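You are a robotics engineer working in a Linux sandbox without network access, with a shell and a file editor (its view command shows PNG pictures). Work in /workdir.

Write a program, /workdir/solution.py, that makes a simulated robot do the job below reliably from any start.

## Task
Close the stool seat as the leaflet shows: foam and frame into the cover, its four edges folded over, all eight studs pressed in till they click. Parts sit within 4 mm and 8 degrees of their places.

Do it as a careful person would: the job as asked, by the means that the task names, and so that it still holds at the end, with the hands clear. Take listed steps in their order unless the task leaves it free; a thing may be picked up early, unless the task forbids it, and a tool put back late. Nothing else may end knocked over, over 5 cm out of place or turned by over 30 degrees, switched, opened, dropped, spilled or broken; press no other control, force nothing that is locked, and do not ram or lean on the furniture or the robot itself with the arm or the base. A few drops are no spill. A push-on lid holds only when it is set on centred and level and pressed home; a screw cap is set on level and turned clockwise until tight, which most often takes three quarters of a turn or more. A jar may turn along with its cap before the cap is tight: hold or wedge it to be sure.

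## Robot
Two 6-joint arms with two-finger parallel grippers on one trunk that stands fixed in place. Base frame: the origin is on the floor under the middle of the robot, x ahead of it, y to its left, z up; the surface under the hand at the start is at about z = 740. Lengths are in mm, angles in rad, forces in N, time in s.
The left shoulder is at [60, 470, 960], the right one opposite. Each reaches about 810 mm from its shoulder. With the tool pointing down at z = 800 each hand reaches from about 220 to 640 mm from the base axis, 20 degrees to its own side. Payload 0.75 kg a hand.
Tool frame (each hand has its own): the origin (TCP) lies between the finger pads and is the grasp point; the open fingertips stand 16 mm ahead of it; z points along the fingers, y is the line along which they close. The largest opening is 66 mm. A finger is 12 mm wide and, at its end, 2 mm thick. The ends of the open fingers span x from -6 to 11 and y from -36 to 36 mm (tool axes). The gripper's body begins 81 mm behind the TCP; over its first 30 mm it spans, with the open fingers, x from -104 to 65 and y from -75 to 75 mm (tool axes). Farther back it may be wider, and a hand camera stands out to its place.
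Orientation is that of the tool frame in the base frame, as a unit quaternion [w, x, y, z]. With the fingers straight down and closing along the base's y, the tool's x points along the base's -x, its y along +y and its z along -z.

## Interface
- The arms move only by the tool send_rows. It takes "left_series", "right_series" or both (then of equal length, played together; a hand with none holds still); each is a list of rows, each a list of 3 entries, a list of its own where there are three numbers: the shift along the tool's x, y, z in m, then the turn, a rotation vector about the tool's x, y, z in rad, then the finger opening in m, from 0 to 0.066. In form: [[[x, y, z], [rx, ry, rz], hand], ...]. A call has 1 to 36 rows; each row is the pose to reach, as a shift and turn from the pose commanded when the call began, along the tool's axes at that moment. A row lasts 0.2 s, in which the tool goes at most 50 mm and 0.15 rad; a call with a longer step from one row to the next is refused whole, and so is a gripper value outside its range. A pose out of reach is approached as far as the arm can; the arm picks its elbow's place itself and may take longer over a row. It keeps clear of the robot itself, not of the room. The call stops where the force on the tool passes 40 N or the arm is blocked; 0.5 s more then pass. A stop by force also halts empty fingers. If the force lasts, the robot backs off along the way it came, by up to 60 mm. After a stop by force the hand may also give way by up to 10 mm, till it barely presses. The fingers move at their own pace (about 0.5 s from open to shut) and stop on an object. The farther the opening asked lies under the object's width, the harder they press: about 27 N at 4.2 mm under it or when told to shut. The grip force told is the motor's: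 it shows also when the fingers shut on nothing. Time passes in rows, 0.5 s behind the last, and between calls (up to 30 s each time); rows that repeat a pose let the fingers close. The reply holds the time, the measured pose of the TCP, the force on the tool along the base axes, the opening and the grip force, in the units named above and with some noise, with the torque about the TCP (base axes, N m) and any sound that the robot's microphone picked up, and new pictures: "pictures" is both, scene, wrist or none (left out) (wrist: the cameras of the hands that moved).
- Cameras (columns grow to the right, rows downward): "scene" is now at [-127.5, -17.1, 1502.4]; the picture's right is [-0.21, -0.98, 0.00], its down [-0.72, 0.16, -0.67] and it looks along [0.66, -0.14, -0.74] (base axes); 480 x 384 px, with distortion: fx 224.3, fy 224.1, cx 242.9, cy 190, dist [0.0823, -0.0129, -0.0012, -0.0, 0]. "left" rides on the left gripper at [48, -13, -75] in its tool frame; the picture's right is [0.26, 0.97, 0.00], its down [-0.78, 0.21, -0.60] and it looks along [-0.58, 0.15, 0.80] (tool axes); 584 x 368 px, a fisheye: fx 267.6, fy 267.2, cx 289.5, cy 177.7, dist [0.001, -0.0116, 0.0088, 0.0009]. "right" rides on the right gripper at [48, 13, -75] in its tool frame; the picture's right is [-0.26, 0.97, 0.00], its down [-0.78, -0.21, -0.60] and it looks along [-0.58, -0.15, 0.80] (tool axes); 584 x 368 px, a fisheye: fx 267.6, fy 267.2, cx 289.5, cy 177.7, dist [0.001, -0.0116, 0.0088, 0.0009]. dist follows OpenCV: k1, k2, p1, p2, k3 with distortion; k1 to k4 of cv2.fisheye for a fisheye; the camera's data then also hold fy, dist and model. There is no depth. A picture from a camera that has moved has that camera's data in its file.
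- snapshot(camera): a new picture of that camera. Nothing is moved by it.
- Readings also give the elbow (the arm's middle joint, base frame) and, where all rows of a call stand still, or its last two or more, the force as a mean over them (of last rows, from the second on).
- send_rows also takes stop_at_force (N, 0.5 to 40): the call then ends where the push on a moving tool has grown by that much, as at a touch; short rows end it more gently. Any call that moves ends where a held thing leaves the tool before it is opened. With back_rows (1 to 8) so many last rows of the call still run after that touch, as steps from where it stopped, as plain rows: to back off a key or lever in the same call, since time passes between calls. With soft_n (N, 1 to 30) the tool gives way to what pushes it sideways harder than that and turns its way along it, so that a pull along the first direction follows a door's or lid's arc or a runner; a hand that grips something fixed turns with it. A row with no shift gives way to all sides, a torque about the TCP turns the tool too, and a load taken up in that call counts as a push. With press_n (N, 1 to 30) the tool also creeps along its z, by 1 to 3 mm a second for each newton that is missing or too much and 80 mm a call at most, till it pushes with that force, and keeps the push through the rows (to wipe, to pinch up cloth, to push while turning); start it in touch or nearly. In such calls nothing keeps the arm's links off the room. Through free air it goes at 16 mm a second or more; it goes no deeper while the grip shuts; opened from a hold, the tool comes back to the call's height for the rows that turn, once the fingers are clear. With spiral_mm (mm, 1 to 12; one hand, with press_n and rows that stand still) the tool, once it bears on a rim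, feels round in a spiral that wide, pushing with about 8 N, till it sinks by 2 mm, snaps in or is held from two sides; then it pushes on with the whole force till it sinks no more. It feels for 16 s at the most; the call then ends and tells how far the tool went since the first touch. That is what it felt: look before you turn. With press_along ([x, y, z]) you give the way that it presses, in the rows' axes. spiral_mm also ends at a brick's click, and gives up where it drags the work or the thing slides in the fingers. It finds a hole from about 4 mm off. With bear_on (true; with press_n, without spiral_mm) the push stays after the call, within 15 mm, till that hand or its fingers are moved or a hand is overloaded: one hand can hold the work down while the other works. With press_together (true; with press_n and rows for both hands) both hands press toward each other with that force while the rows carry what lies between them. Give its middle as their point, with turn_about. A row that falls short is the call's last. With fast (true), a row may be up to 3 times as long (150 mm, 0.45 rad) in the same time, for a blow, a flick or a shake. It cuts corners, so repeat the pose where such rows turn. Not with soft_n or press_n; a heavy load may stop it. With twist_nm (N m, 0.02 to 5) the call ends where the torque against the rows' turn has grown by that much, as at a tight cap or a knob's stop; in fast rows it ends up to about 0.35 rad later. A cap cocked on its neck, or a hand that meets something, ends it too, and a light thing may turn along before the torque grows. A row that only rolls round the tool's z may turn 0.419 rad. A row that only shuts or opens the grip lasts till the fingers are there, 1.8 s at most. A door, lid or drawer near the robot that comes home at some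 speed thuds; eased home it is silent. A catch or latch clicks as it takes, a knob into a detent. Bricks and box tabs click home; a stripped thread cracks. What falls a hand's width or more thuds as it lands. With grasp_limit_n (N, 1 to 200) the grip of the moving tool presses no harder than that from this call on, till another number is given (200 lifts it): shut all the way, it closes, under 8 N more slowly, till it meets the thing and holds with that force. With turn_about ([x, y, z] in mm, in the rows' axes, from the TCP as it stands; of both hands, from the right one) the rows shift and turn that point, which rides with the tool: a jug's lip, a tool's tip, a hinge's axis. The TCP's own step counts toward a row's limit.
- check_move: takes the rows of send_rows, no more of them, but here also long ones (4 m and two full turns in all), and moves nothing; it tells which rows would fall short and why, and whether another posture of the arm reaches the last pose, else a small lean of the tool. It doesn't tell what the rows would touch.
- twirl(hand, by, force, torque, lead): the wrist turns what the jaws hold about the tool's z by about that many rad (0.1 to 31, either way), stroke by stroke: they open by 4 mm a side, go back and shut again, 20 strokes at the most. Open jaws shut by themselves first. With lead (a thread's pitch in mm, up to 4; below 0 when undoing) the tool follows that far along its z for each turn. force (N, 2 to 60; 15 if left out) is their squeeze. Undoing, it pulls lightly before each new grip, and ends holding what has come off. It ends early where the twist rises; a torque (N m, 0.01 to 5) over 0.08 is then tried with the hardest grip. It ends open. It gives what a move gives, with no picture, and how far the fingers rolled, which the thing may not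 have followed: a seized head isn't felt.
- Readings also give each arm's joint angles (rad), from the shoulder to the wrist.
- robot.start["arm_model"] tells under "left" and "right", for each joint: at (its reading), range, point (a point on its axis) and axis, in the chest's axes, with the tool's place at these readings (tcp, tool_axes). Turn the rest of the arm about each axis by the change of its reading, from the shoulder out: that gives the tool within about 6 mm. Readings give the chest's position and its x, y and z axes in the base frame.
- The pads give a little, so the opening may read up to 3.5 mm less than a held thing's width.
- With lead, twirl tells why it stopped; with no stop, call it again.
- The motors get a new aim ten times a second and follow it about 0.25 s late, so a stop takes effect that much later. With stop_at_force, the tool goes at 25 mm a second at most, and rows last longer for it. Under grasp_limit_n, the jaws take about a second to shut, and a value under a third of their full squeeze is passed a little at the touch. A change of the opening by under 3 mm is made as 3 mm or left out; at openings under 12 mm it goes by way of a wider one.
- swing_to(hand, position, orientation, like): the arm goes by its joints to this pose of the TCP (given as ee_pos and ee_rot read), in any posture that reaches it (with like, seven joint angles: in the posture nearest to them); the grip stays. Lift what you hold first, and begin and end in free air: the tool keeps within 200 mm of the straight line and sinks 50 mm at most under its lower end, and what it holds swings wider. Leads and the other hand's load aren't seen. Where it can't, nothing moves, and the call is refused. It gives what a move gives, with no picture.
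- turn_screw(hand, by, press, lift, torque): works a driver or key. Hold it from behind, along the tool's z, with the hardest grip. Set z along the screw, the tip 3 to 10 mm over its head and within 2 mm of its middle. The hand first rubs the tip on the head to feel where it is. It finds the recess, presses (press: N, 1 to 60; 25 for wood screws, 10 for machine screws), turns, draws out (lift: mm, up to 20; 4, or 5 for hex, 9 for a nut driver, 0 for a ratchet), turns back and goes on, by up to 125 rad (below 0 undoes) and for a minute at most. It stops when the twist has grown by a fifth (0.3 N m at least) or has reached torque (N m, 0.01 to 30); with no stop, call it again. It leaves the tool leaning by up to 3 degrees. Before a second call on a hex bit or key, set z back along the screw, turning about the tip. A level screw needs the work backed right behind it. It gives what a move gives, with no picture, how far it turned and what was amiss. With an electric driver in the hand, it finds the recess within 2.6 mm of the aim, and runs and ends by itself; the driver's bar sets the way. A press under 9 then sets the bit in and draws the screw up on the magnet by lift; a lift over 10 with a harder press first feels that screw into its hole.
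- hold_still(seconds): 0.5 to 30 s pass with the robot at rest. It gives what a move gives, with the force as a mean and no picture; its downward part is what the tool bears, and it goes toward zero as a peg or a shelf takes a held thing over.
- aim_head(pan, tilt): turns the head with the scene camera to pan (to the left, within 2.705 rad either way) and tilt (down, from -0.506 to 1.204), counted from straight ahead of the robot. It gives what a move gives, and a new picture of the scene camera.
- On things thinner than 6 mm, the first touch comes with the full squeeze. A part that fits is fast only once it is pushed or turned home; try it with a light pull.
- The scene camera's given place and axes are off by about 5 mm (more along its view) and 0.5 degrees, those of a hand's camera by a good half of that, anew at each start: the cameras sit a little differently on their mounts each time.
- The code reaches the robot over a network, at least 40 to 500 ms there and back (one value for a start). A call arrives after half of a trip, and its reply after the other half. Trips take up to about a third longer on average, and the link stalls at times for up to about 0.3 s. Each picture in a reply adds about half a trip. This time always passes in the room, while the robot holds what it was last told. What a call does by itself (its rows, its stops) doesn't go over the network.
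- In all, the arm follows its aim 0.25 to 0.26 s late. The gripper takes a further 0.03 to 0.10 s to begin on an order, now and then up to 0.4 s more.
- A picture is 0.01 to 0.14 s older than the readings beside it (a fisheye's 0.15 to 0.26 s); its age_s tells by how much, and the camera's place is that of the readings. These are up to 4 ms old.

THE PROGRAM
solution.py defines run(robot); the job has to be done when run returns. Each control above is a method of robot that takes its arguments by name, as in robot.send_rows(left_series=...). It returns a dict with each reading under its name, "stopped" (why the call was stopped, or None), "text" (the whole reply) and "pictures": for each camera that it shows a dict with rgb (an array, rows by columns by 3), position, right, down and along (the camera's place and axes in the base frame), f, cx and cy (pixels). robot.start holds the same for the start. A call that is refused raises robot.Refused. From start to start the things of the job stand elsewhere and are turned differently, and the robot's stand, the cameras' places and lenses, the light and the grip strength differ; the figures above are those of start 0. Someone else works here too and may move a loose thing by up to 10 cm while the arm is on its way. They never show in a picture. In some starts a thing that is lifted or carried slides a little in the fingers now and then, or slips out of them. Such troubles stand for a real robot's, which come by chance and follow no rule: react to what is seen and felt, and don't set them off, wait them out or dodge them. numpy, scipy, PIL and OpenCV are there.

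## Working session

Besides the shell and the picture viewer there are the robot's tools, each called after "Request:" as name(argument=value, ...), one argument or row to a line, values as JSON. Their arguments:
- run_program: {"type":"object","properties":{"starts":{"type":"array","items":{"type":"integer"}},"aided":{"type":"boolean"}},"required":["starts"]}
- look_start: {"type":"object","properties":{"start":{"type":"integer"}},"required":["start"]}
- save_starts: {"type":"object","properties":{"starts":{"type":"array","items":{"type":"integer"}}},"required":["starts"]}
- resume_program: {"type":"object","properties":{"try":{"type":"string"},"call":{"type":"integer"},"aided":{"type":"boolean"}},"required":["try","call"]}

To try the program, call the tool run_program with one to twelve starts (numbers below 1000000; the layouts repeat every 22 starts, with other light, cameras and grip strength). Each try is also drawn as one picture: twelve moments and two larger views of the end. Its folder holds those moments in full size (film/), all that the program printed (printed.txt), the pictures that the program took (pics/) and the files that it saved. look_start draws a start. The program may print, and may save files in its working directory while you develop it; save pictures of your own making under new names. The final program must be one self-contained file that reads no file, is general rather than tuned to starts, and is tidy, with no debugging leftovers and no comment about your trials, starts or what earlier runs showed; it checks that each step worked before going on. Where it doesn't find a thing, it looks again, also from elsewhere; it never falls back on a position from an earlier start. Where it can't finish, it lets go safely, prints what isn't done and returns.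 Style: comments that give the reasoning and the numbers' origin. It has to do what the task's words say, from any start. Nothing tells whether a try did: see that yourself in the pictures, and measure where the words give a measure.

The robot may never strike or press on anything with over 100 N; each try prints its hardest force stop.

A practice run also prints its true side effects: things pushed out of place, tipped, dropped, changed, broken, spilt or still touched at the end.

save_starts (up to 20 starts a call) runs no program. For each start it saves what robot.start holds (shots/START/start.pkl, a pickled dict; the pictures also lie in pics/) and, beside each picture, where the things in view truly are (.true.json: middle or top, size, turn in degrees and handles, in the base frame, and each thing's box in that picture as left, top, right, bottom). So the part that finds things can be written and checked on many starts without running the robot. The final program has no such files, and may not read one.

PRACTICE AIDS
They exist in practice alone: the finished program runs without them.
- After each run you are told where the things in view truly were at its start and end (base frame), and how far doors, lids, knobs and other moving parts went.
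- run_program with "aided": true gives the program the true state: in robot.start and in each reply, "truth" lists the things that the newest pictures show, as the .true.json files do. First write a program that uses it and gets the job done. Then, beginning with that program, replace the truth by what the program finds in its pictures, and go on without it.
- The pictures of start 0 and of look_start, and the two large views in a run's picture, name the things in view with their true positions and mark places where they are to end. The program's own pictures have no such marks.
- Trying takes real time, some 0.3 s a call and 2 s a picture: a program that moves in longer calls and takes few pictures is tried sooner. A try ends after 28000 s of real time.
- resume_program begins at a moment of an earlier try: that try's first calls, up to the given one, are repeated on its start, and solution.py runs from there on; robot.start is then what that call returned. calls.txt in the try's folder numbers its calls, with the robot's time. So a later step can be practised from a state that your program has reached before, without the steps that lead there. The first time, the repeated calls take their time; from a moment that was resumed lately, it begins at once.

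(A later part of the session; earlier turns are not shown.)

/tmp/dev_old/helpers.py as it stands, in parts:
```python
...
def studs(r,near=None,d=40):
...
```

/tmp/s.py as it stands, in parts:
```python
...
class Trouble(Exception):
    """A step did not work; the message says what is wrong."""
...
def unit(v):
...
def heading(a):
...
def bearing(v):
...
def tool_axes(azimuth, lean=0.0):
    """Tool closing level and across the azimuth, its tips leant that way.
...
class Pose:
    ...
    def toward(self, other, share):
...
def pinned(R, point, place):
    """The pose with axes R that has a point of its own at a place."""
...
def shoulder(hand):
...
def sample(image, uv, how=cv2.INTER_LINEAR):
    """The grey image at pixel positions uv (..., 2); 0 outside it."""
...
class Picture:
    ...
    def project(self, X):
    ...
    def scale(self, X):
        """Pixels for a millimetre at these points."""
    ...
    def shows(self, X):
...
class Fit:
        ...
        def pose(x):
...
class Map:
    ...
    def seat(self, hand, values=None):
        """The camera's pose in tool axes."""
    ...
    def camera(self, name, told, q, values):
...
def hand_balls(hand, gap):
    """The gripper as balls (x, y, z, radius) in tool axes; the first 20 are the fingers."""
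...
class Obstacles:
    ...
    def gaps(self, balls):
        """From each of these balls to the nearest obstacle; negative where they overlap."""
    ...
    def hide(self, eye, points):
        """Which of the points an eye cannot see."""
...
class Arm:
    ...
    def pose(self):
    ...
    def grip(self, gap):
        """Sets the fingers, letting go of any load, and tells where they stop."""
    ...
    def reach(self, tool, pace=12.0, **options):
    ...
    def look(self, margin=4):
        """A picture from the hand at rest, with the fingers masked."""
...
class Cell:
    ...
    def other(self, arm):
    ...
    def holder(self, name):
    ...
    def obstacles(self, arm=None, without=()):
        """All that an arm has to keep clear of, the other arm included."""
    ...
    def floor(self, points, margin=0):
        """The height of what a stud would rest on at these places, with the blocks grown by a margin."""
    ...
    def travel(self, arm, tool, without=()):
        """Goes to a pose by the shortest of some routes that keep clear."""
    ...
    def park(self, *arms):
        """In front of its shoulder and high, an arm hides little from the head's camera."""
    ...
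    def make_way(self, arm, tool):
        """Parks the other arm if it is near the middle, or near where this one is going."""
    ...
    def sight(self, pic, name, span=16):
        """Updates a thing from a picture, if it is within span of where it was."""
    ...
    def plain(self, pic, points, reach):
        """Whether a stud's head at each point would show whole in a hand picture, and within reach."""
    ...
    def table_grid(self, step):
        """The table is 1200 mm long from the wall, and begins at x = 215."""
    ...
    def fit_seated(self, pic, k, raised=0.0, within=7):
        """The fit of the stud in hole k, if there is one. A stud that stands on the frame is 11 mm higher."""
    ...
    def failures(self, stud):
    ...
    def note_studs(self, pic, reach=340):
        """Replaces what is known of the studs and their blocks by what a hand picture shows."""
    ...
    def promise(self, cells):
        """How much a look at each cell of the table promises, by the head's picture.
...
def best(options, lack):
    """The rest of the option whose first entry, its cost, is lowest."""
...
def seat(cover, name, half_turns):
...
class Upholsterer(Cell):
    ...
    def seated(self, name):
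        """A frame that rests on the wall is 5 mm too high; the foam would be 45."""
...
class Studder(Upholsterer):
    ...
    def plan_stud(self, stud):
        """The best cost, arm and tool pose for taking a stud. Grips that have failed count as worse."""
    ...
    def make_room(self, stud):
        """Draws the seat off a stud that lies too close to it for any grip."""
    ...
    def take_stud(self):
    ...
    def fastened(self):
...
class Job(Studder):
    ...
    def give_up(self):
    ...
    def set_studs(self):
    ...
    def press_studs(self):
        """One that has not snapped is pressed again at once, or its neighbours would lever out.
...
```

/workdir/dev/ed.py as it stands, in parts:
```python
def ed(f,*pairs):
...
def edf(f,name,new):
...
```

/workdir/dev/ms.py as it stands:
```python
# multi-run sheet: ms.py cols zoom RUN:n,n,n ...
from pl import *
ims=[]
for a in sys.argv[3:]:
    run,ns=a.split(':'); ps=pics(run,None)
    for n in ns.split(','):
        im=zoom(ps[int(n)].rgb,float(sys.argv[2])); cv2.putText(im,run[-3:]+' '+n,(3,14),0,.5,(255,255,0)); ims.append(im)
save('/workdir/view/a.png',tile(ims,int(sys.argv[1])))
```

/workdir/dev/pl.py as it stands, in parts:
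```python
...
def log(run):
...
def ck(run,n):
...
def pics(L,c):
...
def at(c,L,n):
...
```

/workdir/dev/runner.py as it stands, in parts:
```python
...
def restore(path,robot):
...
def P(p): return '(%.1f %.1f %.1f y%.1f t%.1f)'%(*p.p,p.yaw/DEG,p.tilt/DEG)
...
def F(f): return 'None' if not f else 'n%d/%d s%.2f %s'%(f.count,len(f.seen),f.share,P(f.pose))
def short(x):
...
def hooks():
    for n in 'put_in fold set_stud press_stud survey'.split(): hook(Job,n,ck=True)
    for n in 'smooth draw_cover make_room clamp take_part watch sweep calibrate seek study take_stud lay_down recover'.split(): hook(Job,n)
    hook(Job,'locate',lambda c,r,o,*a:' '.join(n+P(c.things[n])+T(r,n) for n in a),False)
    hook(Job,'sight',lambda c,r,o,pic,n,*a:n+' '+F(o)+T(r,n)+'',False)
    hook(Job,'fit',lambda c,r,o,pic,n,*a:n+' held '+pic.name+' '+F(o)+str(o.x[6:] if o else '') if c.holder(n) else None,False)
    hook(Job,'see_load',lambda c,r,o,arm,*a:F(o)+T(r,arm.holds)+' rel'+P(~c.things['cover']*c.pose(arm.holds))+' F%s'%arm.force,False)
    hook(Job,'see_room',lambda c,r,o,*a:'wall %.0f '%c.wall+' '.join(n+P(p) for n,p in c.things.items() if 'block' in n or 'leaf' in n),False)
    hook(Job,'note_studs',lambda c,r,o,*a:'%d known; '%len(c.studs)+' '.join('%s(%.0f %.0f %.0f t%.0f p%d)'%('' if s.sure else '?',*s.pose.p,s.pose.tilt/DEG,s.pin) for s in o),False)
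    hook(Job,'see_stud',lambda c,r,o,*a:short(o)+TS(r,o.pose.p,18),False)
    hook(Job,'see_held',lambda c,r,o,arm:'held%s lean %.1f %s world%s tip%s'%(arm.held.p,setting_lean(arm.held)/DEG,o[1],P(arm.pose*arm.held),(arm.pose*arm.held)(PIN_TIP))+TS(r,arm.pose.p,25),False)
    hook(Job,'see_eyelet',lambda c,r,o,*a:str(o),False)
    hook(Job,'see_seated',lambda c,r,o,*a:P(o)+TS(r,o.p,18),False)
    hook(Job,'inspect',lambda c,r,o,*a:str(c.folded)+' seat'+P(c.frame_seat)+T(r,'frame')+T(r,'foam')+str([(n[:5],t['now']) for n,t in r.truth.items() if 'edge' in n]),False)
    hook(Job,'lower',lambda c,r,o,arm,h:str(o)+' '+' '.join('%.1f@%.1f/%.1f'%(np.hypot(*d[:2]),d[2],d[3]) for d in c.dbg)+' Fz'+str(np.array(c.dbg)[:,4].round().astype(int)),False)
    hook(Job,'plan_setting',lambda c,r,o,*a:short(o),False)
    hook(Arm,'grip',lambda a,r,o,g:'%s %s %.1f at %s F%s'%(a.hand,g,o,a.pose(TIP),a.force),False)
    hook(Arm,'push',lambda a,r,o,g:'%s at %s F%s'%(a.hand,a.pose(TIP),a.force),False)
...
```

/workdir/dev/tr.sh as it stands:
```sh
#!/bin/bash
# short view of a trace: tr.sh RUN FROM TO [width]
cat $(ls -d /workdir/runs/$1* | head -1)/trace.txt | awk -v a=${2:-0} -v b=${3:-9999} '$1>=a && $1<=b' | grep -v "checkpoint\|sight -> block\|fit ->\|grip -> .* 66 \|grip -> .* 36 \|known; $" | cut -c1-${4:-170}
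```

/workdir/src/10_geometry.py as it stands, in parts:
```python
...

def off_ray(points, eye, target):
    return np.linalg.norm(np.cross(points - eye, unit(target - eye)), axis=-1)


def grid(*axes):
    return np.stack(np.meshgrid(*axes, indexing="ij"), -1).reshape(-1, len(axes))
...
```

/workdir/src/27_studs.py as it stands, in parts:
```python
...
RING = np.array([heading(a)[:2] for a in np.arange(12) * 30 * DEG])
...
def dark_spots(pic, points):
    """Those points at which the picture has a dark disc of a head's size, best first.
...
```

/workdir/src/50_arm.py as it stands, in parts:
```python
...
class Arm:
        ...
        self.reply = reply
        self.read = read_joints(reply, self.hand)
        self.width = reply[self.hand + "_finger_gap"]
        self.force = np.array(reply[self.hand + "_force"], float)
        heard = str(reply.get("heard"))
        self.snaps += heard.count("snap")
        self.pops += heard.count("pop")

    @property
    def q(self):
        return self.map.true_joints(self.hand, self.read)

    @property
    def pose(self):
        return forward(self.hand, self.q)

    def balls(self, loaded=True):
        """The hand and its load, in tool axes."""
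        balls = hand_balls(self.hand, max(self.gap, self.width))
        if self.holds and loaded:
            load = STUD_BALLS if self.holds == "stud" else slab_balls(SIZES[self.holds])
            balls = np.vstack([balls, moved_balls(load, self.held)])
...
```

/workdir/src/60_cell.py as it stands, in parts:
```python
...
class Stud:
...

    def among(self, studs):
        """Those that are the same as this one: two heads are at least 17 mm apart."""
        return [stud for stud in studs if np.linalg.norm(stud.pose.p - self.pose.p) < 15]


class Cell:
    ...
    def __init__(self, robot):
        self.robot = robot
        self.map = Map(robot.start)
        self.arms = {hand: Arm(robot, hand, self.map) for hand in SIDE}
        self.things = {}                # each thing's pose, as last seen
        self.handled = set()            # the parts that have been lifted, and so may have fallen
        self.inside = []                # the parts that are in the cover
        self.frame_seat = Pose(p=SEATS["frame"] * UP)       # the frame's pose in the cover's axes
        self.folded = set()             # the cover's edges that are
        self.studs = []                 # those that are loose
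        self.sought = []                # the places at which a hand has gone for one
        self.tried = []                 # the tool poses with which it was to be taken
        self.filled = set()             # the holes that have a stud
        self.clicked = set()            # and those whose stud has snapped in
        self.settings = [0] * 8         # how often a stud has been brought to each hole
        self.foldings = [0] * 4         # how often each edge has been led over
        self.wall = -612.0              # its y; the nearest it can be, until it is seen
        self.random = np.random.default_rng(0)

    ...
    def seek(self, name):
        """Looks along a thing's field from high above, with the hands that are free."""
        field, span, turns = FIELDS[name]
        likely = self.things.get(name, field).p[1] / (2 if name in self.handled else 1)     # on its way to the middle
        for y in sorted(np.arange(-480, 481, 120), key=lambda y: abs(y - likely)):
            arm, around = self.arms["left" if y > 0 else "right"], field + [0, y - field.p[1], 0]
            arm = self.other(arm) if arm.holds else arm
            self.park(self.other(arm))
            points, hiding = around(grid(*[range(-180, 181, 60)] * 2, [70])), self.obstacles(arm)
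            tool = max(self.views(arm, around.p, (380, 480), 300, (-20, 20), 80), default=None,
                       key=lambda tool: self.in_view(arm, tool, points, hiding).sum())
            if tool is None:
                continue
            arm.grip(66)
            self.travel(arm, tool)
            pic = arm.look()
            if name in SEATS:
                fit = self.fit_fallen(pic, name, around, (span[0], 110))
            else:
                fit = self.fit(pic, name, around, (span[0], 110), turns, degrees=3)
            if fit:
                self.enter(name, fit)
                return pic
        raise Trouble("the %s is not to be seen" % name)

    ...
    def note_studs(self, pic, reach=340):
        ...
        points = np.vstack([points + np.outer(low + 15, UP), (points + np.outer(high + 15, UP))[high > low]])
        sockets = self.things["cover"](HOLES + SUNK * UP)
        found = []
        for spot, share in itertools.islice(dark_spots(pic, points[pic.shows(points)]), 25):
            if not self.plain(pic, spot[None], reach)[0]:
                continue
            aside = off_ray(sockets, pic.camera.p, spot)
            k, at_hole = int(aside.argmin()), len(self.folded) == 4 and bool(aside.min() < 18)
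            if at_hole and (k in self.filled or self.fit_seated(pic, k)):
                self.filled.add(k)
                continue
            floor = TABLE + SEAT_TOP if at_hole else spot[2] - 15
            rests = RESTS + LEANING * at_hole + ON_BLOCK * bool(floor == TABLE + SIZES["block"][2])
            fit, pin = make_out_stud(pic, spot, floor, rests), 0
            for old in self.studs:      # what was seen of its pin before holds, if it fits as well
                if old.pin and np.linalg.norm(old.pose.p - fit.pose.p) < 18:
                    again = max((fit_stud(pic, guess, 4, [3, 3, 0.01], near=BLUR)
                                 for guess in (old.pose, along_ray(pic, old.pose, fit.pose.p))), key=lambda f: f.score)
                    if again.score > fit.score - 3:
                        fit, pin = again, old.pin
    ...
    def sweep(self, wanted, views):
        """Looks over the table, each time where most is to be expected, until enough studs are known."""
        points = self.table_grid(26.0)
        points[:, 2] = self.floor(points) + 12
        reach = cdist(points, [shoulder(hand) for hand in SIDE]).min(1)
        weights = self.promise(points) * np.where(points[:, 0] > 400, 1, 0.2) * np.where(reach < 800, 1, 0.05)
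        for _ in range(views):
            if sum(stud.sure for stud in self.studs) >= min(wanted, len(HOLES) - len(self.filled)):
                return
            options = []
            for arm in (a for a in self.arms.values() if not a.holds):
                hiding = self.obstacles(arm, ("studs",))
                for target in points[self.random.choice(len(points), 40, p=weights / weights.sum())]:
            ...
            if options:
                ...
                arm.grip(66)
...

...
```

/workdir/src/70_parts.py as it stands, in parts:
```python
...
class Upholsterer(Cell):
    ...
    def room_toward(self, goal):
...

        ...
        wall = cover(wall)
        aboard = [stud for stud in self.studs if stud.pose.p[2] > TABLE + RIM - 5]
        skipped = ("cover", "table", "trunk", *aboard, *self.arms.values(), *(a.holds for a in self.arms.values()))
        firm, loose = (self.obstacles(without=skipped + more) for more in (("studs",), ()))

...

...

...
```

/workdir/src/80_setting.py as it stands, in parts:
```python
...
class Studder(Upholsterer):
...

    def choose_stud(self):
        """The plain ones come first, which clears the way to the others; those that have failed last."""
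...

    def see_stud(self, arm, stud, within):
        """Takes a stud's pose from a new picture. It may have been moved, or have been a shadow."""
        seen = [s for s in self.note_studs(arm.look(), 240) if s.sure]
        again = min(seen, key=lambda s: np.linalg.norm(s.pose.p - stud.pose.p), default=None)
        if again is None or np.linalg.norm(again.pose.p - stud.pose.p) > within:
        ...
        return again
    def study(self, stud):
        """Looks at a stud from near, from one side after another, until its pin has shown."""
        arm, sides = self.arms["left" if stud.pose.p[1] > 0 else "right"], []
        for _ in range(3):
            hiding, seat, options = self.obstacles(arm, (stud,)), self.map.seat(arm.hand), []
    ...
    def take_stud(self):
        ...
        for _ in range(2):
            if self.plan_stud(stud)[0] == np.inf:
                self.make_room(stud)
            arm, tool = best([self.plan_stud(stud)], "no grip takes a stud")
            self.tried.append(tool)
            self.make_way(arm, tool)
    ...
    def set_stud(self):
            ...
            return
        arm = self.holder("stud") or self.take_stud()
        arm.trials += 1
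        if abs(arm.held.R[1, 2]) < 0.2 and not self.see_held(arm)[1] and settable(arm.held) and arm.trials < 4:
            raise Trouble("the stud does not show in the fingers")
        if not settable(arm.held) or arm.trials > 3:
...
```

```bash
cd /workdir; dev/tr.sh 065_start67 725 750 260; cd dev; python3 - <<'E'
from pl import *
L=log('065_start67'); c=ck('065_start67',753)
print([ (n,p.name) for n,p in pics(L,None).items() if 720<n<760 or n in range(480,485) or n in range(686,690)])
for e in L:
    if 728<=e['n']<=748:
        r=e['reply']; at(c,L,e['n']); a=c.arms['left']; print(e['n'],e['tag'],a.pose(TIP),a.force,a.width,r.get('heard'),r['time_s'])
E
```

```text
 725     grip -> left 0 18.4 at [616.35  -5.72 762.33] F[-12.7   7.7   5.3]
 727   see_held -> held[ 4.41  0.63 12.84] lean 51.1 True world(601.9 15.4 845.1 y-50.2 t1.0) tip[601.56  15.61 824.14]T(597 23 836 t0)
 727   plan_setting -> [0, -2.5417285337655144]
 729     see_held -> held[ 4.41  0.63 12.84] lean 51.1 False world(235.8 68.1 862.6 y-145.4 t20.0) tip[241.61  72.3  842.89]T(233 73 855 t19)
 729   see_eyelet -> [236.9   72.04 808.84]
 733     see_held -> held[ 4.41  0.63 12.84] lean 51.1 False world(237.3 72.2 837.5 y-145.5 t0.2) tip[237.31  72.24 816.5 ]T(232 76 830 t1)
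 733   see_eyelet -> [237.32  71.8  808.78]
 745   lower -> True 0.7@6.1/0.0 0.3@4.7/0.0 2.0@1.6/0.0 0.8@1.4/0.0 0.3@0.8/0.0 0.5@-3.4/0.0 0.3@-3.7/0.0 0.5@-4.4/1.1 0.6@-6.5/2.0 0.8@-9.0/2.5 0.4@-12.6/1.4 0.8@-13.5/1.4 Fz[ 3  4  2 -4  2  3  3  3  5  6  3  3]
 748     note_studs -> 1 known; (286 62 796 t91 p1)
 748   TROUBLE in see_seated a stud is not in its hole
 748 recover
[(481, 'left'), (483, 'left'), (687, 'right'), (689, 'right'), (721, 'left'), (727, 'left'), (729, 'left'), (733, 'left'), (748, 'left'), (753, 'scene'), (756, 'left'), (758, 'left')]
728 set_stud [233.4   67.   861.14] [ 1.8 -1.8  4.3] 18.4 None 1643.8
729 set_stud/see_eyelet/see_held [233.08  66.99 860.64] [ 1.8 -0.4  3.5] 18.4 None 1645.0
730 set_stud [233.78  72.07 857.67] [-7.   6.1  1.3] 18.4 None 1648.2
731 set_stud [235.13  71.88 842.15] [ 1.5 -1.7  3.3] 18.4 None 1650.3
732 set_stud [233.97  71.01 836.49] [-5.2  6.9  3.1] 18.4 None 1651.7
733 set_stud/see_eyelet/see_held [234.18  70.81 836.6 ] [-4.7  5.6  1.5] 18.4 None 1652.8
734 set_stud/lower [233.45  70.46 834.98] [-6.5  7.3  2.9] 18.4 None 1654.2
735 set_stud/lower [233.14  69.62 833.58] [-4.7  5.8  3.5] 18.4 None 1655.4
736 set_stud/lower [234.28  67.96 830.47] [-6.2  6.3  2. ] 18.4 None 1656.5
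737 set_stud/lower [233.6   68.89 830.34] [ 2.9 -4.4 -4.3] 18.4 None 1657.6
738 set_stud/lower [233.32  69.81 829.65] [ 1.8 -1.7  2.3] 18.4 None 1658.8
739 set_stud/lower [233.59  69.98 825.52] [-5.8  6.6  3.3] 18.4 None 1659.9
740 set_stud/lower [233.89  69.69 825.21] [-7.4  7.1  2.6] 18.4 None 1661.1
741 set_stud/lower [234.08  69.72 824.52] [-3.9  4.6  2.7] 18.4 None 1662.3
742 set_stud/lower [234.28  69.84 822.39] [-3.5  5.6  5.3] 18.4 None 1663.4
743 set_stud/lower [234.5   69.07 819.96] [-3.3  7.8  6.4] 18.4 None 1664.5
744 set_stud/lower [234.03  69.78 816.36] [-4.   6.   3.3] 18.4 None 1665.8
745 set_stud/lower [234.01  70.14 815.43] [-4.4  6.6  3.3] 18.4 None 1667.0
746 set_stud/grip [233.19  69.05 815.15] [-4.3  4.9  2.7] 35.4 None 1668.5
747 set_stud [248.35  80.77 849.86] [-0.9 -0.7 -6.5] 35.4 None 1671.5
748 set_stud/see_seated [248.67  80.58 850.28] [-0.9 -1.  -6.5] 35.4 None 1672.6
```

```bash
cd /workdir/dev; python3 ms.py 3 1 065_start67:727,729,733,748,483,689
```

```text
(no output)
```

View /workdir/view/a.png

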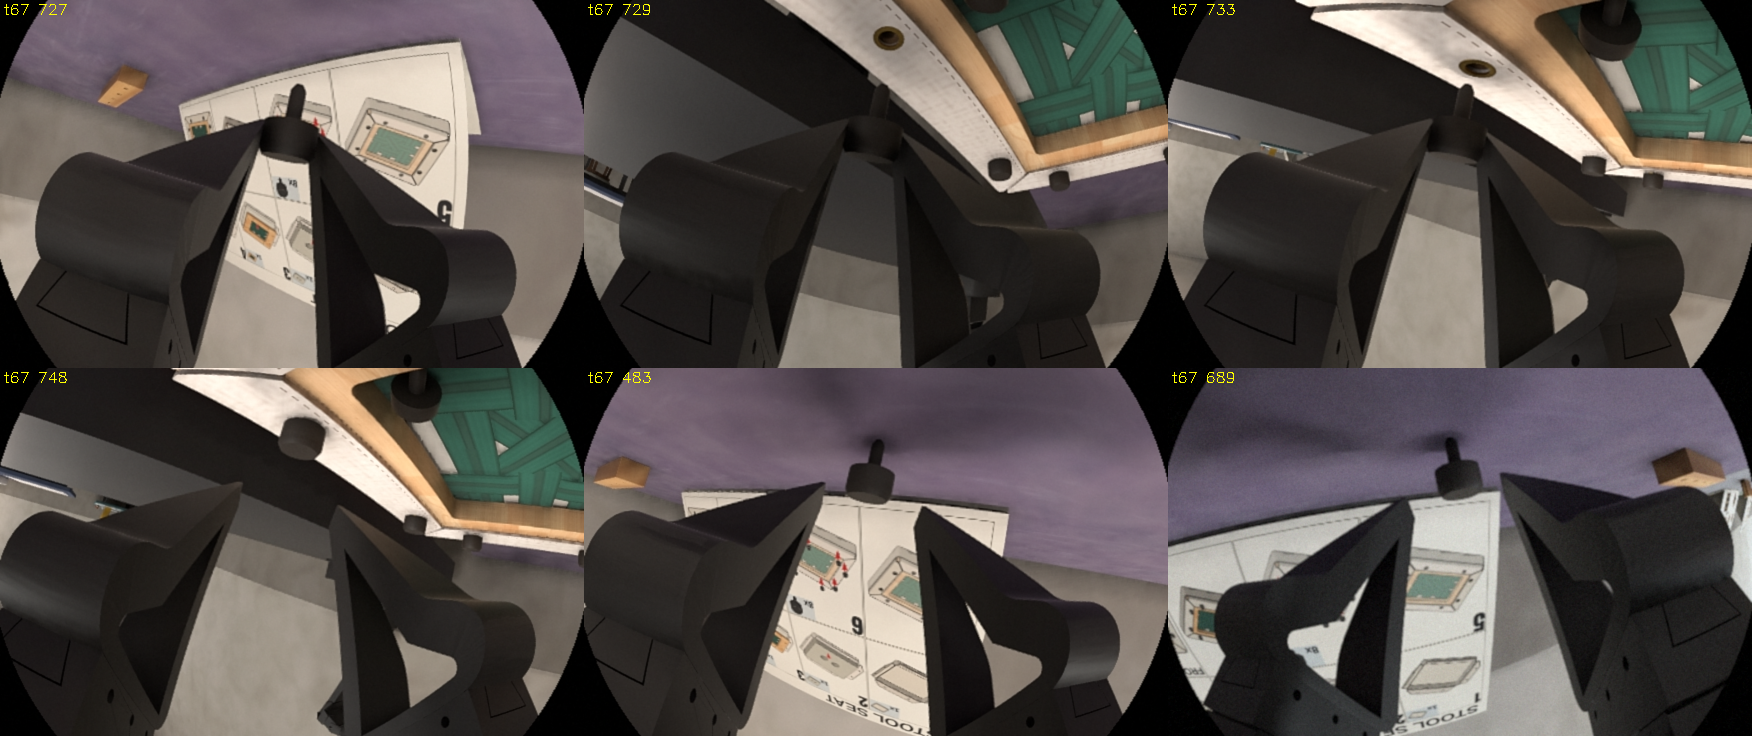

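```bash
cd /workdir; grep -l "slipped" runs/0[56]*/trace.txt | while read f; do a=$(grep -c "TROUBLE.*slipped" $f); b=$(grep -c DROPPED $f); [ $a -gt $b ] && echo $f $a $b; done; grep -h "left the tool" runs/0[56]*/trace.txt | grep "!! heard" | cut -c1-200; for r in 54 60; do echo == $r; dev/tr.sh 065_start$r 340 | grep "DROPPED\|sweep\|no loose\|study\|note_studs -> 1 known; ." | cut -c1-150 | tail -22; done
```

```text
runs/057_start17/trace.txt 1 0
runs/057_start5/trace.txt 1 0
runs/058_start18/trace.txt 6 0
runs/064_start48/trace.txt 5 4
 113     !! heard None stopped stopped in row 10 (right hand): the held thing left the tool; the commanded pose is now the measured one put_in/take_part
 117   !! heard None stopped stopped in row 13 (right hand): the held thing left the tool; the commanded pose is now the measured one put_in
 130     !! heard None stopped stopped in row 8 (right hand): the held thing left the tool; the commanded pose is now the measured one put_in/take_part
 149     !! heard None stopped stopped in row 8 (right hand): the held thing left the tool; the commanded pose is now the measured one put_in/take_part
 169     !! heard None stopped stopped in row 10 (right hand): the held thing left the tool; the commanded pose is now the measured one put_in/take_part
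 192     !! heard None stopped stopped in row 10 (right hand): the held thing left the tool; the commanded pose is now the measured one put_in/take_part
 212     !! heard None stopped stopped in row 10 (right hand): the held thing left the tool; the commanded pose is now the measured one put_in/take_part
 231     !! heard None stopped stopped in row 10 (right hand): the held thing left the tool; the commanded pose is now the measured one put_in/take_part
 133 !! heard None stopped stopped in row 9 (right hand): the held thing left the tool; the commanded pose is now the measured one 
 130   !! heard None stopped stopped in row 22 (right hand): the held thing left the tool; the commanded pose is now the measured one put_in
== 54
 351     !! DROPPED stud [ 427.78 -118.27  828.37] width 0.00 set_stud/lower
 403   !! DROPPED stud [433.1  111.25 841.84] width 0.00 set_stud
 444       note_studs -> 1 known; (660 -327 762 t1 p7)
 446       note_studs -> 1 known; (660 -327 762 t0 p9)
 462     !! DROPPED stud [473.66 -69.23 830.19] width 0.00 set_stud/lower
 467     sweep 1 14
 487   TROUBLE in take_stud no loose stud is to be seen
== 60
 499     sweep 1 14
 505       note_studs -> 1 known; (784 -366 760 t4 p10)
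 508       note_studs -> 1 known; (782 -360 763 t0 p12)
 510       note_studs -> 1 known; (782 -360 763 t1 p15)
 553     sweep 1 14
 594       note_studs -> 1 known; (243 52 819 t90 p17)
 602     sweep 1 14
 635   TROUBLE in take_stud no loose stud is to be seen
 641     sweep 1 14
 675   TROUBLE in take_stud no loose stud is to be seen
 680     sweep 1 14
 711   TROUBLE in take_stud no loose stud is to be seen
 716     sweep 1 14
 734       note_studs -> 1 known; (246 53 817 t91 p6)
 734     study stud(245.6 53.4 817.0 y36.7 t91.2) sure=True pin=6
 736         note_studs -> 1 known; (242 49 816 t90 p10)
 740       note_studs -> 1 known; (243 50 817 t90 p17)
 742       note_studs -> 1 known; (243 50 818 t91 p17)
 754   study stud(440.0 300.6 752.5 y70.1 t86.6) sure=False pin=0
 757       note_studs -> 1 known; (441 300 750 t91 p19)
 760       note_studs -> 1 known; (440 301 749 t90 p19)
 762       note_studs -> 1 known; (440 301 750 t90 p19)
```

```bash
cd /workdir; cat src/27_studs.py; cat > dev/t15.py <<'E'
from pl import *
L=log('065_start67')
for n,k in (483,488),(689,694):
    c=ck('065_start67',k); at(c,L,n); pic=pics([e for e in L if e['n']==n],c)[n]
    points = c.table_grid(2.0); reach=240
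    points = points[np.linalg.norm(points[:, :2] - pic.camera.p[:2], axis=1) < reach]
    points[:,2]=755
    for spot,share in itertools.islice(dark_spots(pic, points[pic.shows(points)]), 5):
        uv, rim = pic.project(spot[None])[:, None], 11 * pic.scale(spot[None])[:, None, None] * RING
        print(n,spot,share,c.plain(pic,spot[None],reach),sample(pic.free, uv + rim, cv2.INTER_NEAREST),c.obstacles(c.arms[pic.name], ("studs",)).hide(pic.camera.p, spot[None]))
    print(P(c.things['leaflet']),pic.camera.p)
E
cd dev; python3 t15.py
```

```text
# ---------------------------------------------------------------- seeing studs
# A stud's origin is the middle of its head, and its pin points along its -z.

def turned_shape(profile):
    return np.array([r * heading(a) + z * UP for r, z in profile for a in np.arange(36) * 10 * DEG])


STUD_HEAD = turned_shape([(8.5, 7), (10, 4.4), (10, -5.2)])
STUD_PIN = turned_shape([(3.1, -5.2), (2.9, -18.7), (1.6, -21)])
STUD_BALLS = np.array([(0, 0, 0.5, 10.5), (0, 0, -12, 3.5), (0, 0, -18, 3.5)])
PIN_TIP = np.array([0.0, 0.0, -21.0])
SUNK = SEAT_TOP + 6.0           # the origin's height in the cover, with the head on the eyelet
# How a stud can rest (tilt, its origin's height): on its pin, on pin and rim, on its side, on its head.
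RESTS = ((0, 21.0), (62, 11.3), (90, 10.0), (180, 7.0))
LEANING = ((0, 17.0), (42, 12.0))       # with its pin in an eyelet, but not in the frame
ON_BLOCK = ((0, 5.2),)                  # with its head on a block, and its pin in a hole or over the edge
BLUR = 0.6                              # how far grain and shade shift the edge of a stud on the table
RING = np.array([heading(a)[:2] for a in np.arange(12) * 30 * DEG])


def silhouette(pic, stud):
    """The outline of a stud, in its own axes, as the picture's camera sees it."""
    shapes = STUD_HEAD, STUD_PIN
    pixels = [pic.project(stud(shape)).astype(np.float32) for shape in shapes]
    rings = [cv2.convexHull(uv, returnPoints=False)[:, 0] for uv in pixels]
    parts = []
    for k, (shape, uv, ring) in enumerate(zip(shapes, pixels, rings)):
        closed = np.r_[ring, ring[0]]
        along = np.r_[0, np.cumsum(np.linalg.norm(np.diff(uv[closed], axis=0), axis=1))]
        s = np.linspace(0, along[-1], (40, 24)[k], endpoint=False)
        points, ahead, behind = (np.array([np.interp(s + d, along, c, period=along[-1])
                                           for c in shape[closed].T]).T for d in (0, 0.7, -0.7))
        part = Outline(points, unit(ahead - behind), unit(shape.mean(0) - points),
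                       unit((~stud)(pic.camera.p)), k)
        other = pixels[1 - k][rings[1 - k]]         # where head and pin overlap there is no edge
        parts.append(part.only(np.array([cv2.pointPolygonTest(other, (float(u), float(v)), True) < -1.5
                                         for u, v in pic.project(stud(points))])))
    return joined(parts)


def fit_stud(pic, stud, mm, degrees, reach=4.0, pin=True, near=0.0):
    """Fits a stud whose outline is within reach (mm) of the expected one.

    A stud in full view scores about 45; shadows and corners stay under 20."""
    px = pic.scale(stud.p)
    around = np.median(sample(pic.vivid, pic.project(stud.p) + 15 * px * RING))
    grey = pic.vivid * np.clip(150 / (around + 1), 1, 4)        # dim places count alike
    fit = None
    for reaches in (np.maximum(np.array([1, 0.7, 0.4, 0]) * reach * px, 2), (2, 2)):
        outline = silhouette(pic, fit.pose if fit else stud)    # it changes with the pose
        fit = Fit(pic, grey, outline.only(pin | (outline.part == 0)), stud, reaches, mm, degrees,
                  start=fit.x if fit else None, near=max(0.8, near * px))
    fit.score = fit.count - 0.5 * (fit.seen.sum() - fit.count) - fit.surprise
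    return fit


def dark_spots(pic, points):
    """Those points at which the picture has a dark disc of a head's size, best first.

    Each comes with the share of its rim that steps up to a brighter surround."""
    uv, rim = pic.project(points)[:, None], 10 * pic.scale(points)[:, None, None] * RING
    light = np.log(cv2.GaussianBlur(pic.vivid, (0, 0), 0.7) + 3)
    inside = sample(light, uv + 0.75 * rim)
    step = sample(light, uv + 1.35 * rim) - np.maximum(inside, np.sort(inside, 1)[:, -3:-2])
    shares = (np.tanh(step / 0.3) * sample(pic.free, uv + 1.35 * rim, cv2.INTER_NEAREST)).mean(1)
    points, shares = points[shares > 0.4], shares[shares > 0.4]
    while len(shares):
        best = shares.argmax()
        yield points[best], shares[best]
        others = np.linalg.norm(points - points[best], axis=1) > 13
        points, shares = points[others], shares[others]


def along_ray(pic, stud, spot):
    """The stud, moved at its height to where the camera sees the spot."""
    ray = spot - pic.camera.p
    return Pose(stud.R, pic.camera.p + ray * (stud.p[2] - pic.camera.p[2]) / ray[2])


def make_out_stud(pic, spot, floor, rests):
    """The best fit of a stud to a dark spot, among the ways in which it can rest."""
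    def pin_shade(stud):
        uv, px = pic.project(stud(np.outer([0, -13, -16, -19], UP))), pic.scale(stud.p)
        aside = 6 * px * unit(uv[-1] - uv[0])[::-1] * [-1, 1]
        left, middle, right = (sample(pic.vivid, uv + k * aside) for k in (-1, 0, 1))
        return (np.minimum(left, right) - middle)[np.linalg.norm(uv - uv[0], axis=1) > 11.5 * px].sum()

    fits = []
    for tilt, height in rests:
        # Where no pin shows, the first turn wins: the pin points away behind the head.
        turns = bearing(pic.camera.p - spot) + np.arange(24 if 0 < tilt < 180 else 1) * 15 * DEG
        stud = max((along_ray(pic, Pose(rot_z(turn) @ rot_y(tilt * DEG), (floor + height) * UP), spot)
                    for turn in turns), key=pin_shade)
        fits.append(fit_stud(pic, stud, 4, [12 if len(turns) > 1 else 3, 3, 0.01], pin=height > 6, near=BLUR))
        fits[-1].score -= 5 * (tilt == 62)      # it barely balances so
    return max(fits, key=lambda fit: fit.score)


483 [635. -10. 755.] 0.9658851 [ True] [[1 1 1 1 1 1 1 1 1 1 1 1]] [False]
483 [647. -16. 755.] 0.59588057 [ True] [[1 1 1 1 1 1 1 1 1 1 1 1]] [False]
(700.3 -146.3 739.9 y2.6 t0.0) [515.71  45.39 798.56]
689 [641.  10. 755.] 0.9779506 [ True] [[1 1 1 1 1 1 1 1 1 1 1 1]] [False]
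689 [587. 180. 755.] 0.4054587 [False] [[1 1 1 1 1 1 1 1 1 1 1 1]] [False]
(700.3 -146.3 739.9 y2.6 t0.0) [513.31 -46.43 801.82]
```

```bash
cd /workdir; awk '$1>=490 && $1<=760' runs/065_start60/trace.txt | grep -v "checkpoint\|sight -> block\|grip ->\|see_held\|see_eyelet\|lower" | cut -c1-150 | head -90
```

```text
 494   plan_setting -> [0, -2.7204365869681757]
 495   !! DROPPED stud [539.3   46.73 848.21] width 0.00 set_stud
 495 TROUBLE in set_stud the stud has slipped out of the fingers
 495 recover
 499   locate -> cover(340.0 -0.7 740.4 y89.2 t0.0)T(346 -3 764 y-91 t0)
 499 set_stud
 499   take_stud
 499     sweep 1 14
 500       locate -> cover(340.0 -0.8 740.4 y89.2 t0.0)T(346 -3 764 y-91 t0)
 503       note_studs -> 0 known; 
 505       note_studs -> 1 known; (784 -366 760 t4 p10)
 508       note_studs -> 1 known; (782 -360 763 t0 p12)
 508     see_stud -> stud(782.1 -360.0 762.8 y147.1 t0.3) sure=True pin=12T(786 -364 754 t0)
 510       note_studs -> 1 known; (782 -360 763 t1 p15)
 510     see_stud -> stud(781.8 -360.0 763.4 y147.1 t0.8) sure=True pin=15T(786 -364 754 t0)
 520   plan_setting -> [1, 1.6781734131028538]
 553   see_seated -> (234.7 -64.9 815.5 y89.2 t0.2)T(241 -70 807 t0)
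 553 set_stud
 553   take_stud
 553     sweep 1 14
 556       locate -> cover(340.2 -0.8 740.3 y89.3 t0.0)T(346 -2 764 y-91 t0)
 558       note_studs -> 0 known; 
 560       note_studs -> 2 known; (243 51 817 t90 p17) (367 8 793 t63 p12)
 563       note_studs -> 2 known; (363 8 794 t63 p12) (240 52 818 t89 p17)
 563     see_stud -> stud(363.2 8.1 794.5 y-90.3 t63.2) sure=True pin=12T(370 10 794 t63)
 565       note_studs -> 2 known; (364 8 796 t63 p12)
 565     see_stud -> stud(363.5 7.7 795.8 y-90.2 t63.0) sure=True pin=12T(370 10 794 t63)
 571   plan_setting -> [3, 1.6793854585196584]
 592   see_seated -> (438.9 -67.2 815.6 y89.3 t0.3)T(446 -72 807 t0)
 592 set_stud
 592   take_stud
 594       note_studs -> 1 known; (243 52 819 t90 p17)
 594     see_stud -> stud(243.3 52.4 818.6 y-154.5 t89.9) sure=True pin=17T(244 70 807 t0) T(256 51 818 t90)
 597       note_studs -> 0 known; 
 597     TROUBLE in see_stud a stud is not where it was
 597 recover
 602   locate -> cover(340.9 -0.1 740.3 y89.3 t0.0)T(346 -2 764 y-91 t0)
 602 set_stud
 602   take_stud
 602     sweep 1 14
 603       locate -> cover(340.9 -0.1 740.3 y89.3 t0.0)T(346 -2 764 y-91 t0)
 605       note_studs -> 0 known; 
 608       note_studs -> 0 known; 
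 611       note_studs -> 0 known; 
 614       note_studs -> 0 known; 
 616       note_studs -> 0 known; 
 618       note_studs -> 0 known; 
 620       note_studs -> 0 known; 
 622       note_studs -> 0 known; 
 624       note_studs -> 0 known; 
 627       note_studs -> 0 known; 
 629       note_studs -> 0 known; 
 631       note_studs -> 0 known; 
 633       note_studs -> 0 known; 
 635       note_studs -> 0 known; 
 635   TROUBLE in take_stud no loose stud is to be seen
 635 recover
 641   locate -> cover(340.9 -0.2 740.3 y89.3 t0.0)T(346 -2 764 y-91 t0)
 641 set_stud
 641   take_stud
 641     sweep 1 14
 642       locate -> cover(340.9 -0.1 740.3 y89.3 t0.0)T(346 -2 764 y-91 t0)
 644       note_studs -> 0 known; 
 646       note_studs -> 0 known; 
 649       note_studs -> 0 known; 
 651       note_studs -> 0 known; 
 653       note_studs -> 0 known; 
 656       note_studs -> 0 known; 
 659       note_studs -> 0 known; 
 661       note_studs -> 0 known; 
 663       note_studs -> 0 known; 
 665       note_studs -> 0 known; 
 667       note_studs -> 0 known; 
 669       note_studs -> 0 known; 
 672       note_studs -> 0 known; 
 675       note_studs -> 0 known; 
 675   TROUBLE in take_stud no loose stud is to be seen
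 675 recover
 680   locate -> cover(340.9 -0.1 740.3 y89.3 t0.0)T(346 -2 764 y-91 t0)
 680 set_stud
 680   take_stud
 680     sweep 1 14
 681       locate -> cover(340.9 -0.2 740.3 y89.3 t0.0)T(346 -2 764 y-91 t0)
 683       note_studs -> 0 known; 
 685       note_studs -> 0 known; 
 688       note_studs -> 0 known; 
 690       note_studs -> 0 known; 
 692       note_studs -> 0 known; 
 694       note_studs -> 0 known; 
 696       note_studs -> 0 known; 
```

```bash
cd /workdir; python3 - <<'E'
import sys; sys.path.insert(0,'dev')
from ed import *
edf('10','off_ray','''
def off_ray(points, eye, target):
    way = unit(target - eye)
    return np.linalg.norm(points - eye - np.maximum((points - eye) @ way, 0)[..., None] * way, axis=-1)
''')
ed('60','''            if at_hole and (k in self.filled or self.fit_seated(pic, k)):
                self.filled.add(k)
                continue
''','''            seated = at_hole and self.fit_seated(pic, k)
            if seated:
                self.filled.add(k)
            if at_hole and k in self.filled and not (seated and off_ray(seated.pose.p, pic.camera.p, spot) > 11):
                continue
''',
'''    def among(self, studs):''','''    @property
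    def aboard(self):
        """Whether it lies on the seat."""
        return self.pose.p[2] > TABLE + RIM - 2

    def among(self, studs):''',
'''        self.sought = []                # the places at which a hand has gone for one
''','''        self.sought = []                # the places at which a hand has missed or lost one
''',
'''        weights = self.promise(points) * np.where(points[:, 0] > 400, 1, 0.2) * np.where(reach < 800, 1, 0.05)
''','''        weights = self.promise(points) * np.where(points[:, 0] > 400, 1, 0.2) * np.where(reach < 800, 1, 0.05)
        for place in self.sought[-3:]:
            weights += np.linalg.norm((points - place)[:, :2], axis=1) < 90
''')
ed('70','''        aboard = [stud for stud in self.studs if stud.pose.p[2] > TABLE + RIM - 5]
''','''        aboard = [stud for stud in self.studs if stud.aboard]
''')
ed('80','''    def choose_stud(self):''','''    def rake(self, stud):
        """Pushes a stud out of a tight place. The shut fingers wedge in behind it, 6 mm over the floor."""
        arm, spot = self.nearest(stud), np.r_[stud.pose.p[:2], self.floor(stud.pose.p[None])[0] + 6]
        around, balls = self.obstacles(arm, (stud, self.other(arm))), hand_balls(arm.hand, 0)
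        ring = np.vstack([np.c_[radius * RING, np.zeros((12, 2))] for radius in (15, 25, 35)])
        taken = ring[around.gaps(ring + np.r_[spot, 0]) < 0, :3]
        away, options = bearing(unit(shoulder(arm.hand) - spot) - unit(taken).sum(0)), []
        for turn, azimuth, lean, tip, behind in self.random.uniform([-1, -np.pi, -0.5, -0.5, 4],
                                                                    [1, np.pi, 0.7, 0.5, 16], (3000, 5)):
            way = heading(away + turn)
            tool = pinned(tool_axes(azimuth, lean) @ rot(tip * OUT), TIP, spot - behind * way)
            tools = [tool + 50 * UP, tool, tool + (behind + 20) * way]
            options.append((self.cost(arm, tools, balls, around, 6, 0) + 2 * turn**2 - behind / 2, tools))
        (above, behind, ahead), = best(options, "a stud is cornered")
        self.make_way(arm, above)
        arm.grip(0)
        self.travel(arm, above)
        arm.reach(above.toward(behind, 0.55), 6)
        arm.go(behind, ahead, pace=3, free=False)
        arm.go(ahead + 50 * UP, pace=8, free=False)
        stud.pose += ahead.p - behind.p
        stud.sure, stud.pin = False, 0

    def nearest(self, stud):
        return self.arms["left" if stud.pose.p[1] > 0 else "right"]

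    def choose_stud(self):''',
'''        seen = [s for s in self.note_studs(arm.look(), 240) if s.sure]
''','''        pic = arm.look()
        if stud.aboard:
            self.sight(pic, "cover")
        seen = [s for s in self.note_studs(pic, 240) if s.sure]
''',
'''        arm, sides = self.arms["left" if stud.pose.p[1] > 0 else "right"], []
''','''        arm, sides = self.nearest(stud), []
''',
'''            if self.plan_stud(stud)[0] == np.inf:
                self.make_room(stud)
            arm, tool = best([self.plan_stud(stud)], "no grip takes a stud")
''','''            if self.plan_stud(stud)[0] == np.inf and not stud.aboard:
                self.make_room(stud)
            cost, arm, tool = self.plan_stud(stud)
            if cost == np.inf or self.failures(stud) > 5:
                return self.rake(stud)
''',
'''        arm = self.holder("stud") or self.take_stud()
''','''        arm = self.holder("stud") or self.take_stud()
        if not arm:
            raise Trouble("a stud had to be pushed into the open first")
''')
E
grep -n "sought" src/*.py
```

```text
src/60_cell.py:59:        self.sought = []                # the places at which a hand has missed or lost one
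src/60_cell.py:370:        return sum(np.linalg.norm(place - stud.pose.p) < 15 for place in self.sought)
src/60_cell.py:440:        for place in self.sought[-3:]:
src/80_setting.py:155:        self.sought.append(stud.pose.p)
src/80_setting.py:186:        self.sought.pop()
```

```bash
cd /workdir; python3 - <<'E'
import sys; sys.path.insert(0,'dev')
from ed import *
ed('80','''                return self.rake(stud)
''','''                self.rake(stud)
                raise Trouble("no grip took a stud where it lay")
''','''        if not arm:
            raise Trouble("a stud had to be pushed into the open first")
''','')
ed('60','the places at which a hand has missed or lost one','the places at which a hand has gone for one in vain')
s=open('dev/runner.py').read().replace("'smooth draw_cover","'rake smooth draw_cover"); open('dev/runner.py','w').write(s)
E
cat > dev/exp.py <<'E'
def experiment(robot):
    c=restore('/workdir/runs/065_start67/ck_0753.pkl',robot)
    try:
        c.set_studs(); c.press_studs(); c.park()
    except Trouble as e:
        c.give_up(); print('NOT DONE',e)
    print('snaps',c.fastened(),'clicked',c.clicked)
E
cat > dev/t14.py <<'E'
from pl import *
c=ck('065_start67',753); L=log('065_start67'); at(c,L,756)
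ps=pics([e for e in L if e['n'] in (748,756)],c)
for n in 748,756:
    at(c,L,n); print(F(c.sight(ps[n],'cover'))); print([short(s) for s in c.note_studs(ps[n],240)],c.filled)
s=c.studs[0]; print(c.plan_stud(s))
class Stop(Exception): pass
def mw(arm,tool): print(arm.hand,P(tool),tool(TIP)); raise Stop
c.make_way=mw; t=time.time()
try: c.rake(s)
except Stop: print(time.time()-t)
E
cd dev; python3 t14.py; grep -n "^ *753 " ../runs/065_start67/calls.txt | cut -c1-100; sed -n 752,755p ../runs/065_start67/calls.txt | cut -c1-120
```

```text
n112/312 s0.81 (341.0 2.5 740.8 y90.9 t0.3)
['stud(285.6 61.9 795.8 y63.3 t91.3) sure=True pin=1'] {1, 2, 4, 5, 6, 7}
n128/312 s0.91 (341.9 2.8 740.6 y90.9 t0.5)
['stud(285.1 63.6 796.4 y-117.9 t87.9) sure=True pin=15'] {1, 2, 4, 5, 6, 7}
(inf, None, None)
left (280.4 68.2 855.9 y97.7 t154.8) [273.48  72.89 842.  ]
2.095482110977173
753:753 1685.5 s snapshot
752 1685.3 s swing_to
753 1685.5 s snapshot
754 1689.9 s send_rows
755 1696.9 s send_rows
```

Request:
resume_program(
  try="065_start67",
  call=753,
  aided=true,
)

```text
start 67: the program ran to its end; ended at 2250 s after 255 calls; force stops 0; side effects: none; picture: runs/066_start67/film.png
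truly, at the start (base frame, mm): sewn seat cover middle [418.0, -10.0, 764.0], turned -86.0 degrees; cored foam cushion middle [391.0, 292.0, 760.0], turned -1.0 degrees; webbed stool frame middle [409.0, -328.0, 750.0], turned -2.0 degrees; seat stud middle [709.0, 429.0, 754.0], turned 121.0 degrees; seat stud middle [667.0, 335.0, 754.0], turned 110.0 degrees; seat stud middle [640.0, 139.0, 754.0], turned 66.0 degrees; seat stud middle [565.0, 259.0, 754.0], turned -17.0 degrees; seat stud middle [610.0, 6.0, 754.0], turned 10.0 degrees; seat stud middle [698.0, -533.0, 754.0], turned -106.0 degrees; seat stud middle [580.0, -196.0, 754.0], turned -95.0 degrees; seat stud middle [713.0, -410.0, 754.0], turned 43.0 degrees; right cover edge middle [428.0, -170.0, 790.0], turned to 132.0 degrees (shut 0.0, open 140.0); notched rail middle [468.0, 785.0, 764.0], turned -90.0 degrees; front cover edge middle [273.0, -19.0, 790.0], turned to 132.0 degrees (shut 0.0, open 140.0); long cleat middle [403.0, 872.0, 746.0], turned -90.0 degrees; stud block middle [596.0, -360.0, 752.0], turned -90.0 degrees
truly, at the end (base frame, mm): sewn seat cover middle [359.0, 8.0, 764.0], turned -90.0 degrees; cored foam cushion middle [358.0, 8.0, 764.0], turned -90.0 degrees; webbed stool frame middle [359.0, 8.0, 794.0], turned -90.0 degrees; seat stud middle [462.0, 77.0, 806.0], turned 45.0 degrees; seat stud middle [418.0, 125.0, 806.0], turned 58.0 degrees; seat stud middle [461.0, -63.0, 806.0], turned 44.0 degrees; seat stud middle [302.0, 125.0, 806.0], turned -18.0 degrees; seat stud middle [258.0, 79.0, 806.0], turned -88.0 degrees; seat stud middle [257.0, -61.0, 806.0], turned 50.0 degrees; seat stud middle [301.0, -109.0, 806.0], turned -60.0 degrees; seat stud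 middle [417.0, -109.0, 806.0], turned 54.0 degrees; left cover edge middle [359.0, 136.0, 803.0], turned to -0.0 degrees (shut 0.0, open 140.0); stud block middle [596.0, -360.0, 752.0], turned -90.0 degrees; right cover edge middle [358.0, -120.0, 803.0], turned to -0.0 degrees (shut 0.0, open 140.0); stud block middle [596.0, 300.0, 752.0], turned -90.0 degrees; notched rail middle [468.0, 785.0, 764.0], turned -90.0 degrees
truly, parts that move: right cover edge turns from 0 (shut) to 140 (open) degrees: 132 at the start, -0 to 132.6 on the way, -0 at the end; front cover edge turns from 0 (shut) to 140 (open) degrees: 132 at the start, -0 to 132.2 on the way, -0 at the end; left cover edge turns from 0 (shut) to 140 (open) degrees: 132 at the start, -0 to 132.6 on the way, -0 at the end; back cover edge turns from 0 (shut) to 140 (open) degrees: 132 at the start, -0 to 132.5 on the way, -0 at the end
setting a stud: no grip took a stud where it lay
setting a stud: a stud is not where it was
setting a stud: a stud is not where it was
snaps 8 clicked {0, 1, 2, 3, 4, 5, 6, 7}
calls 1008 pics 30 real 522 s cpu 19
```

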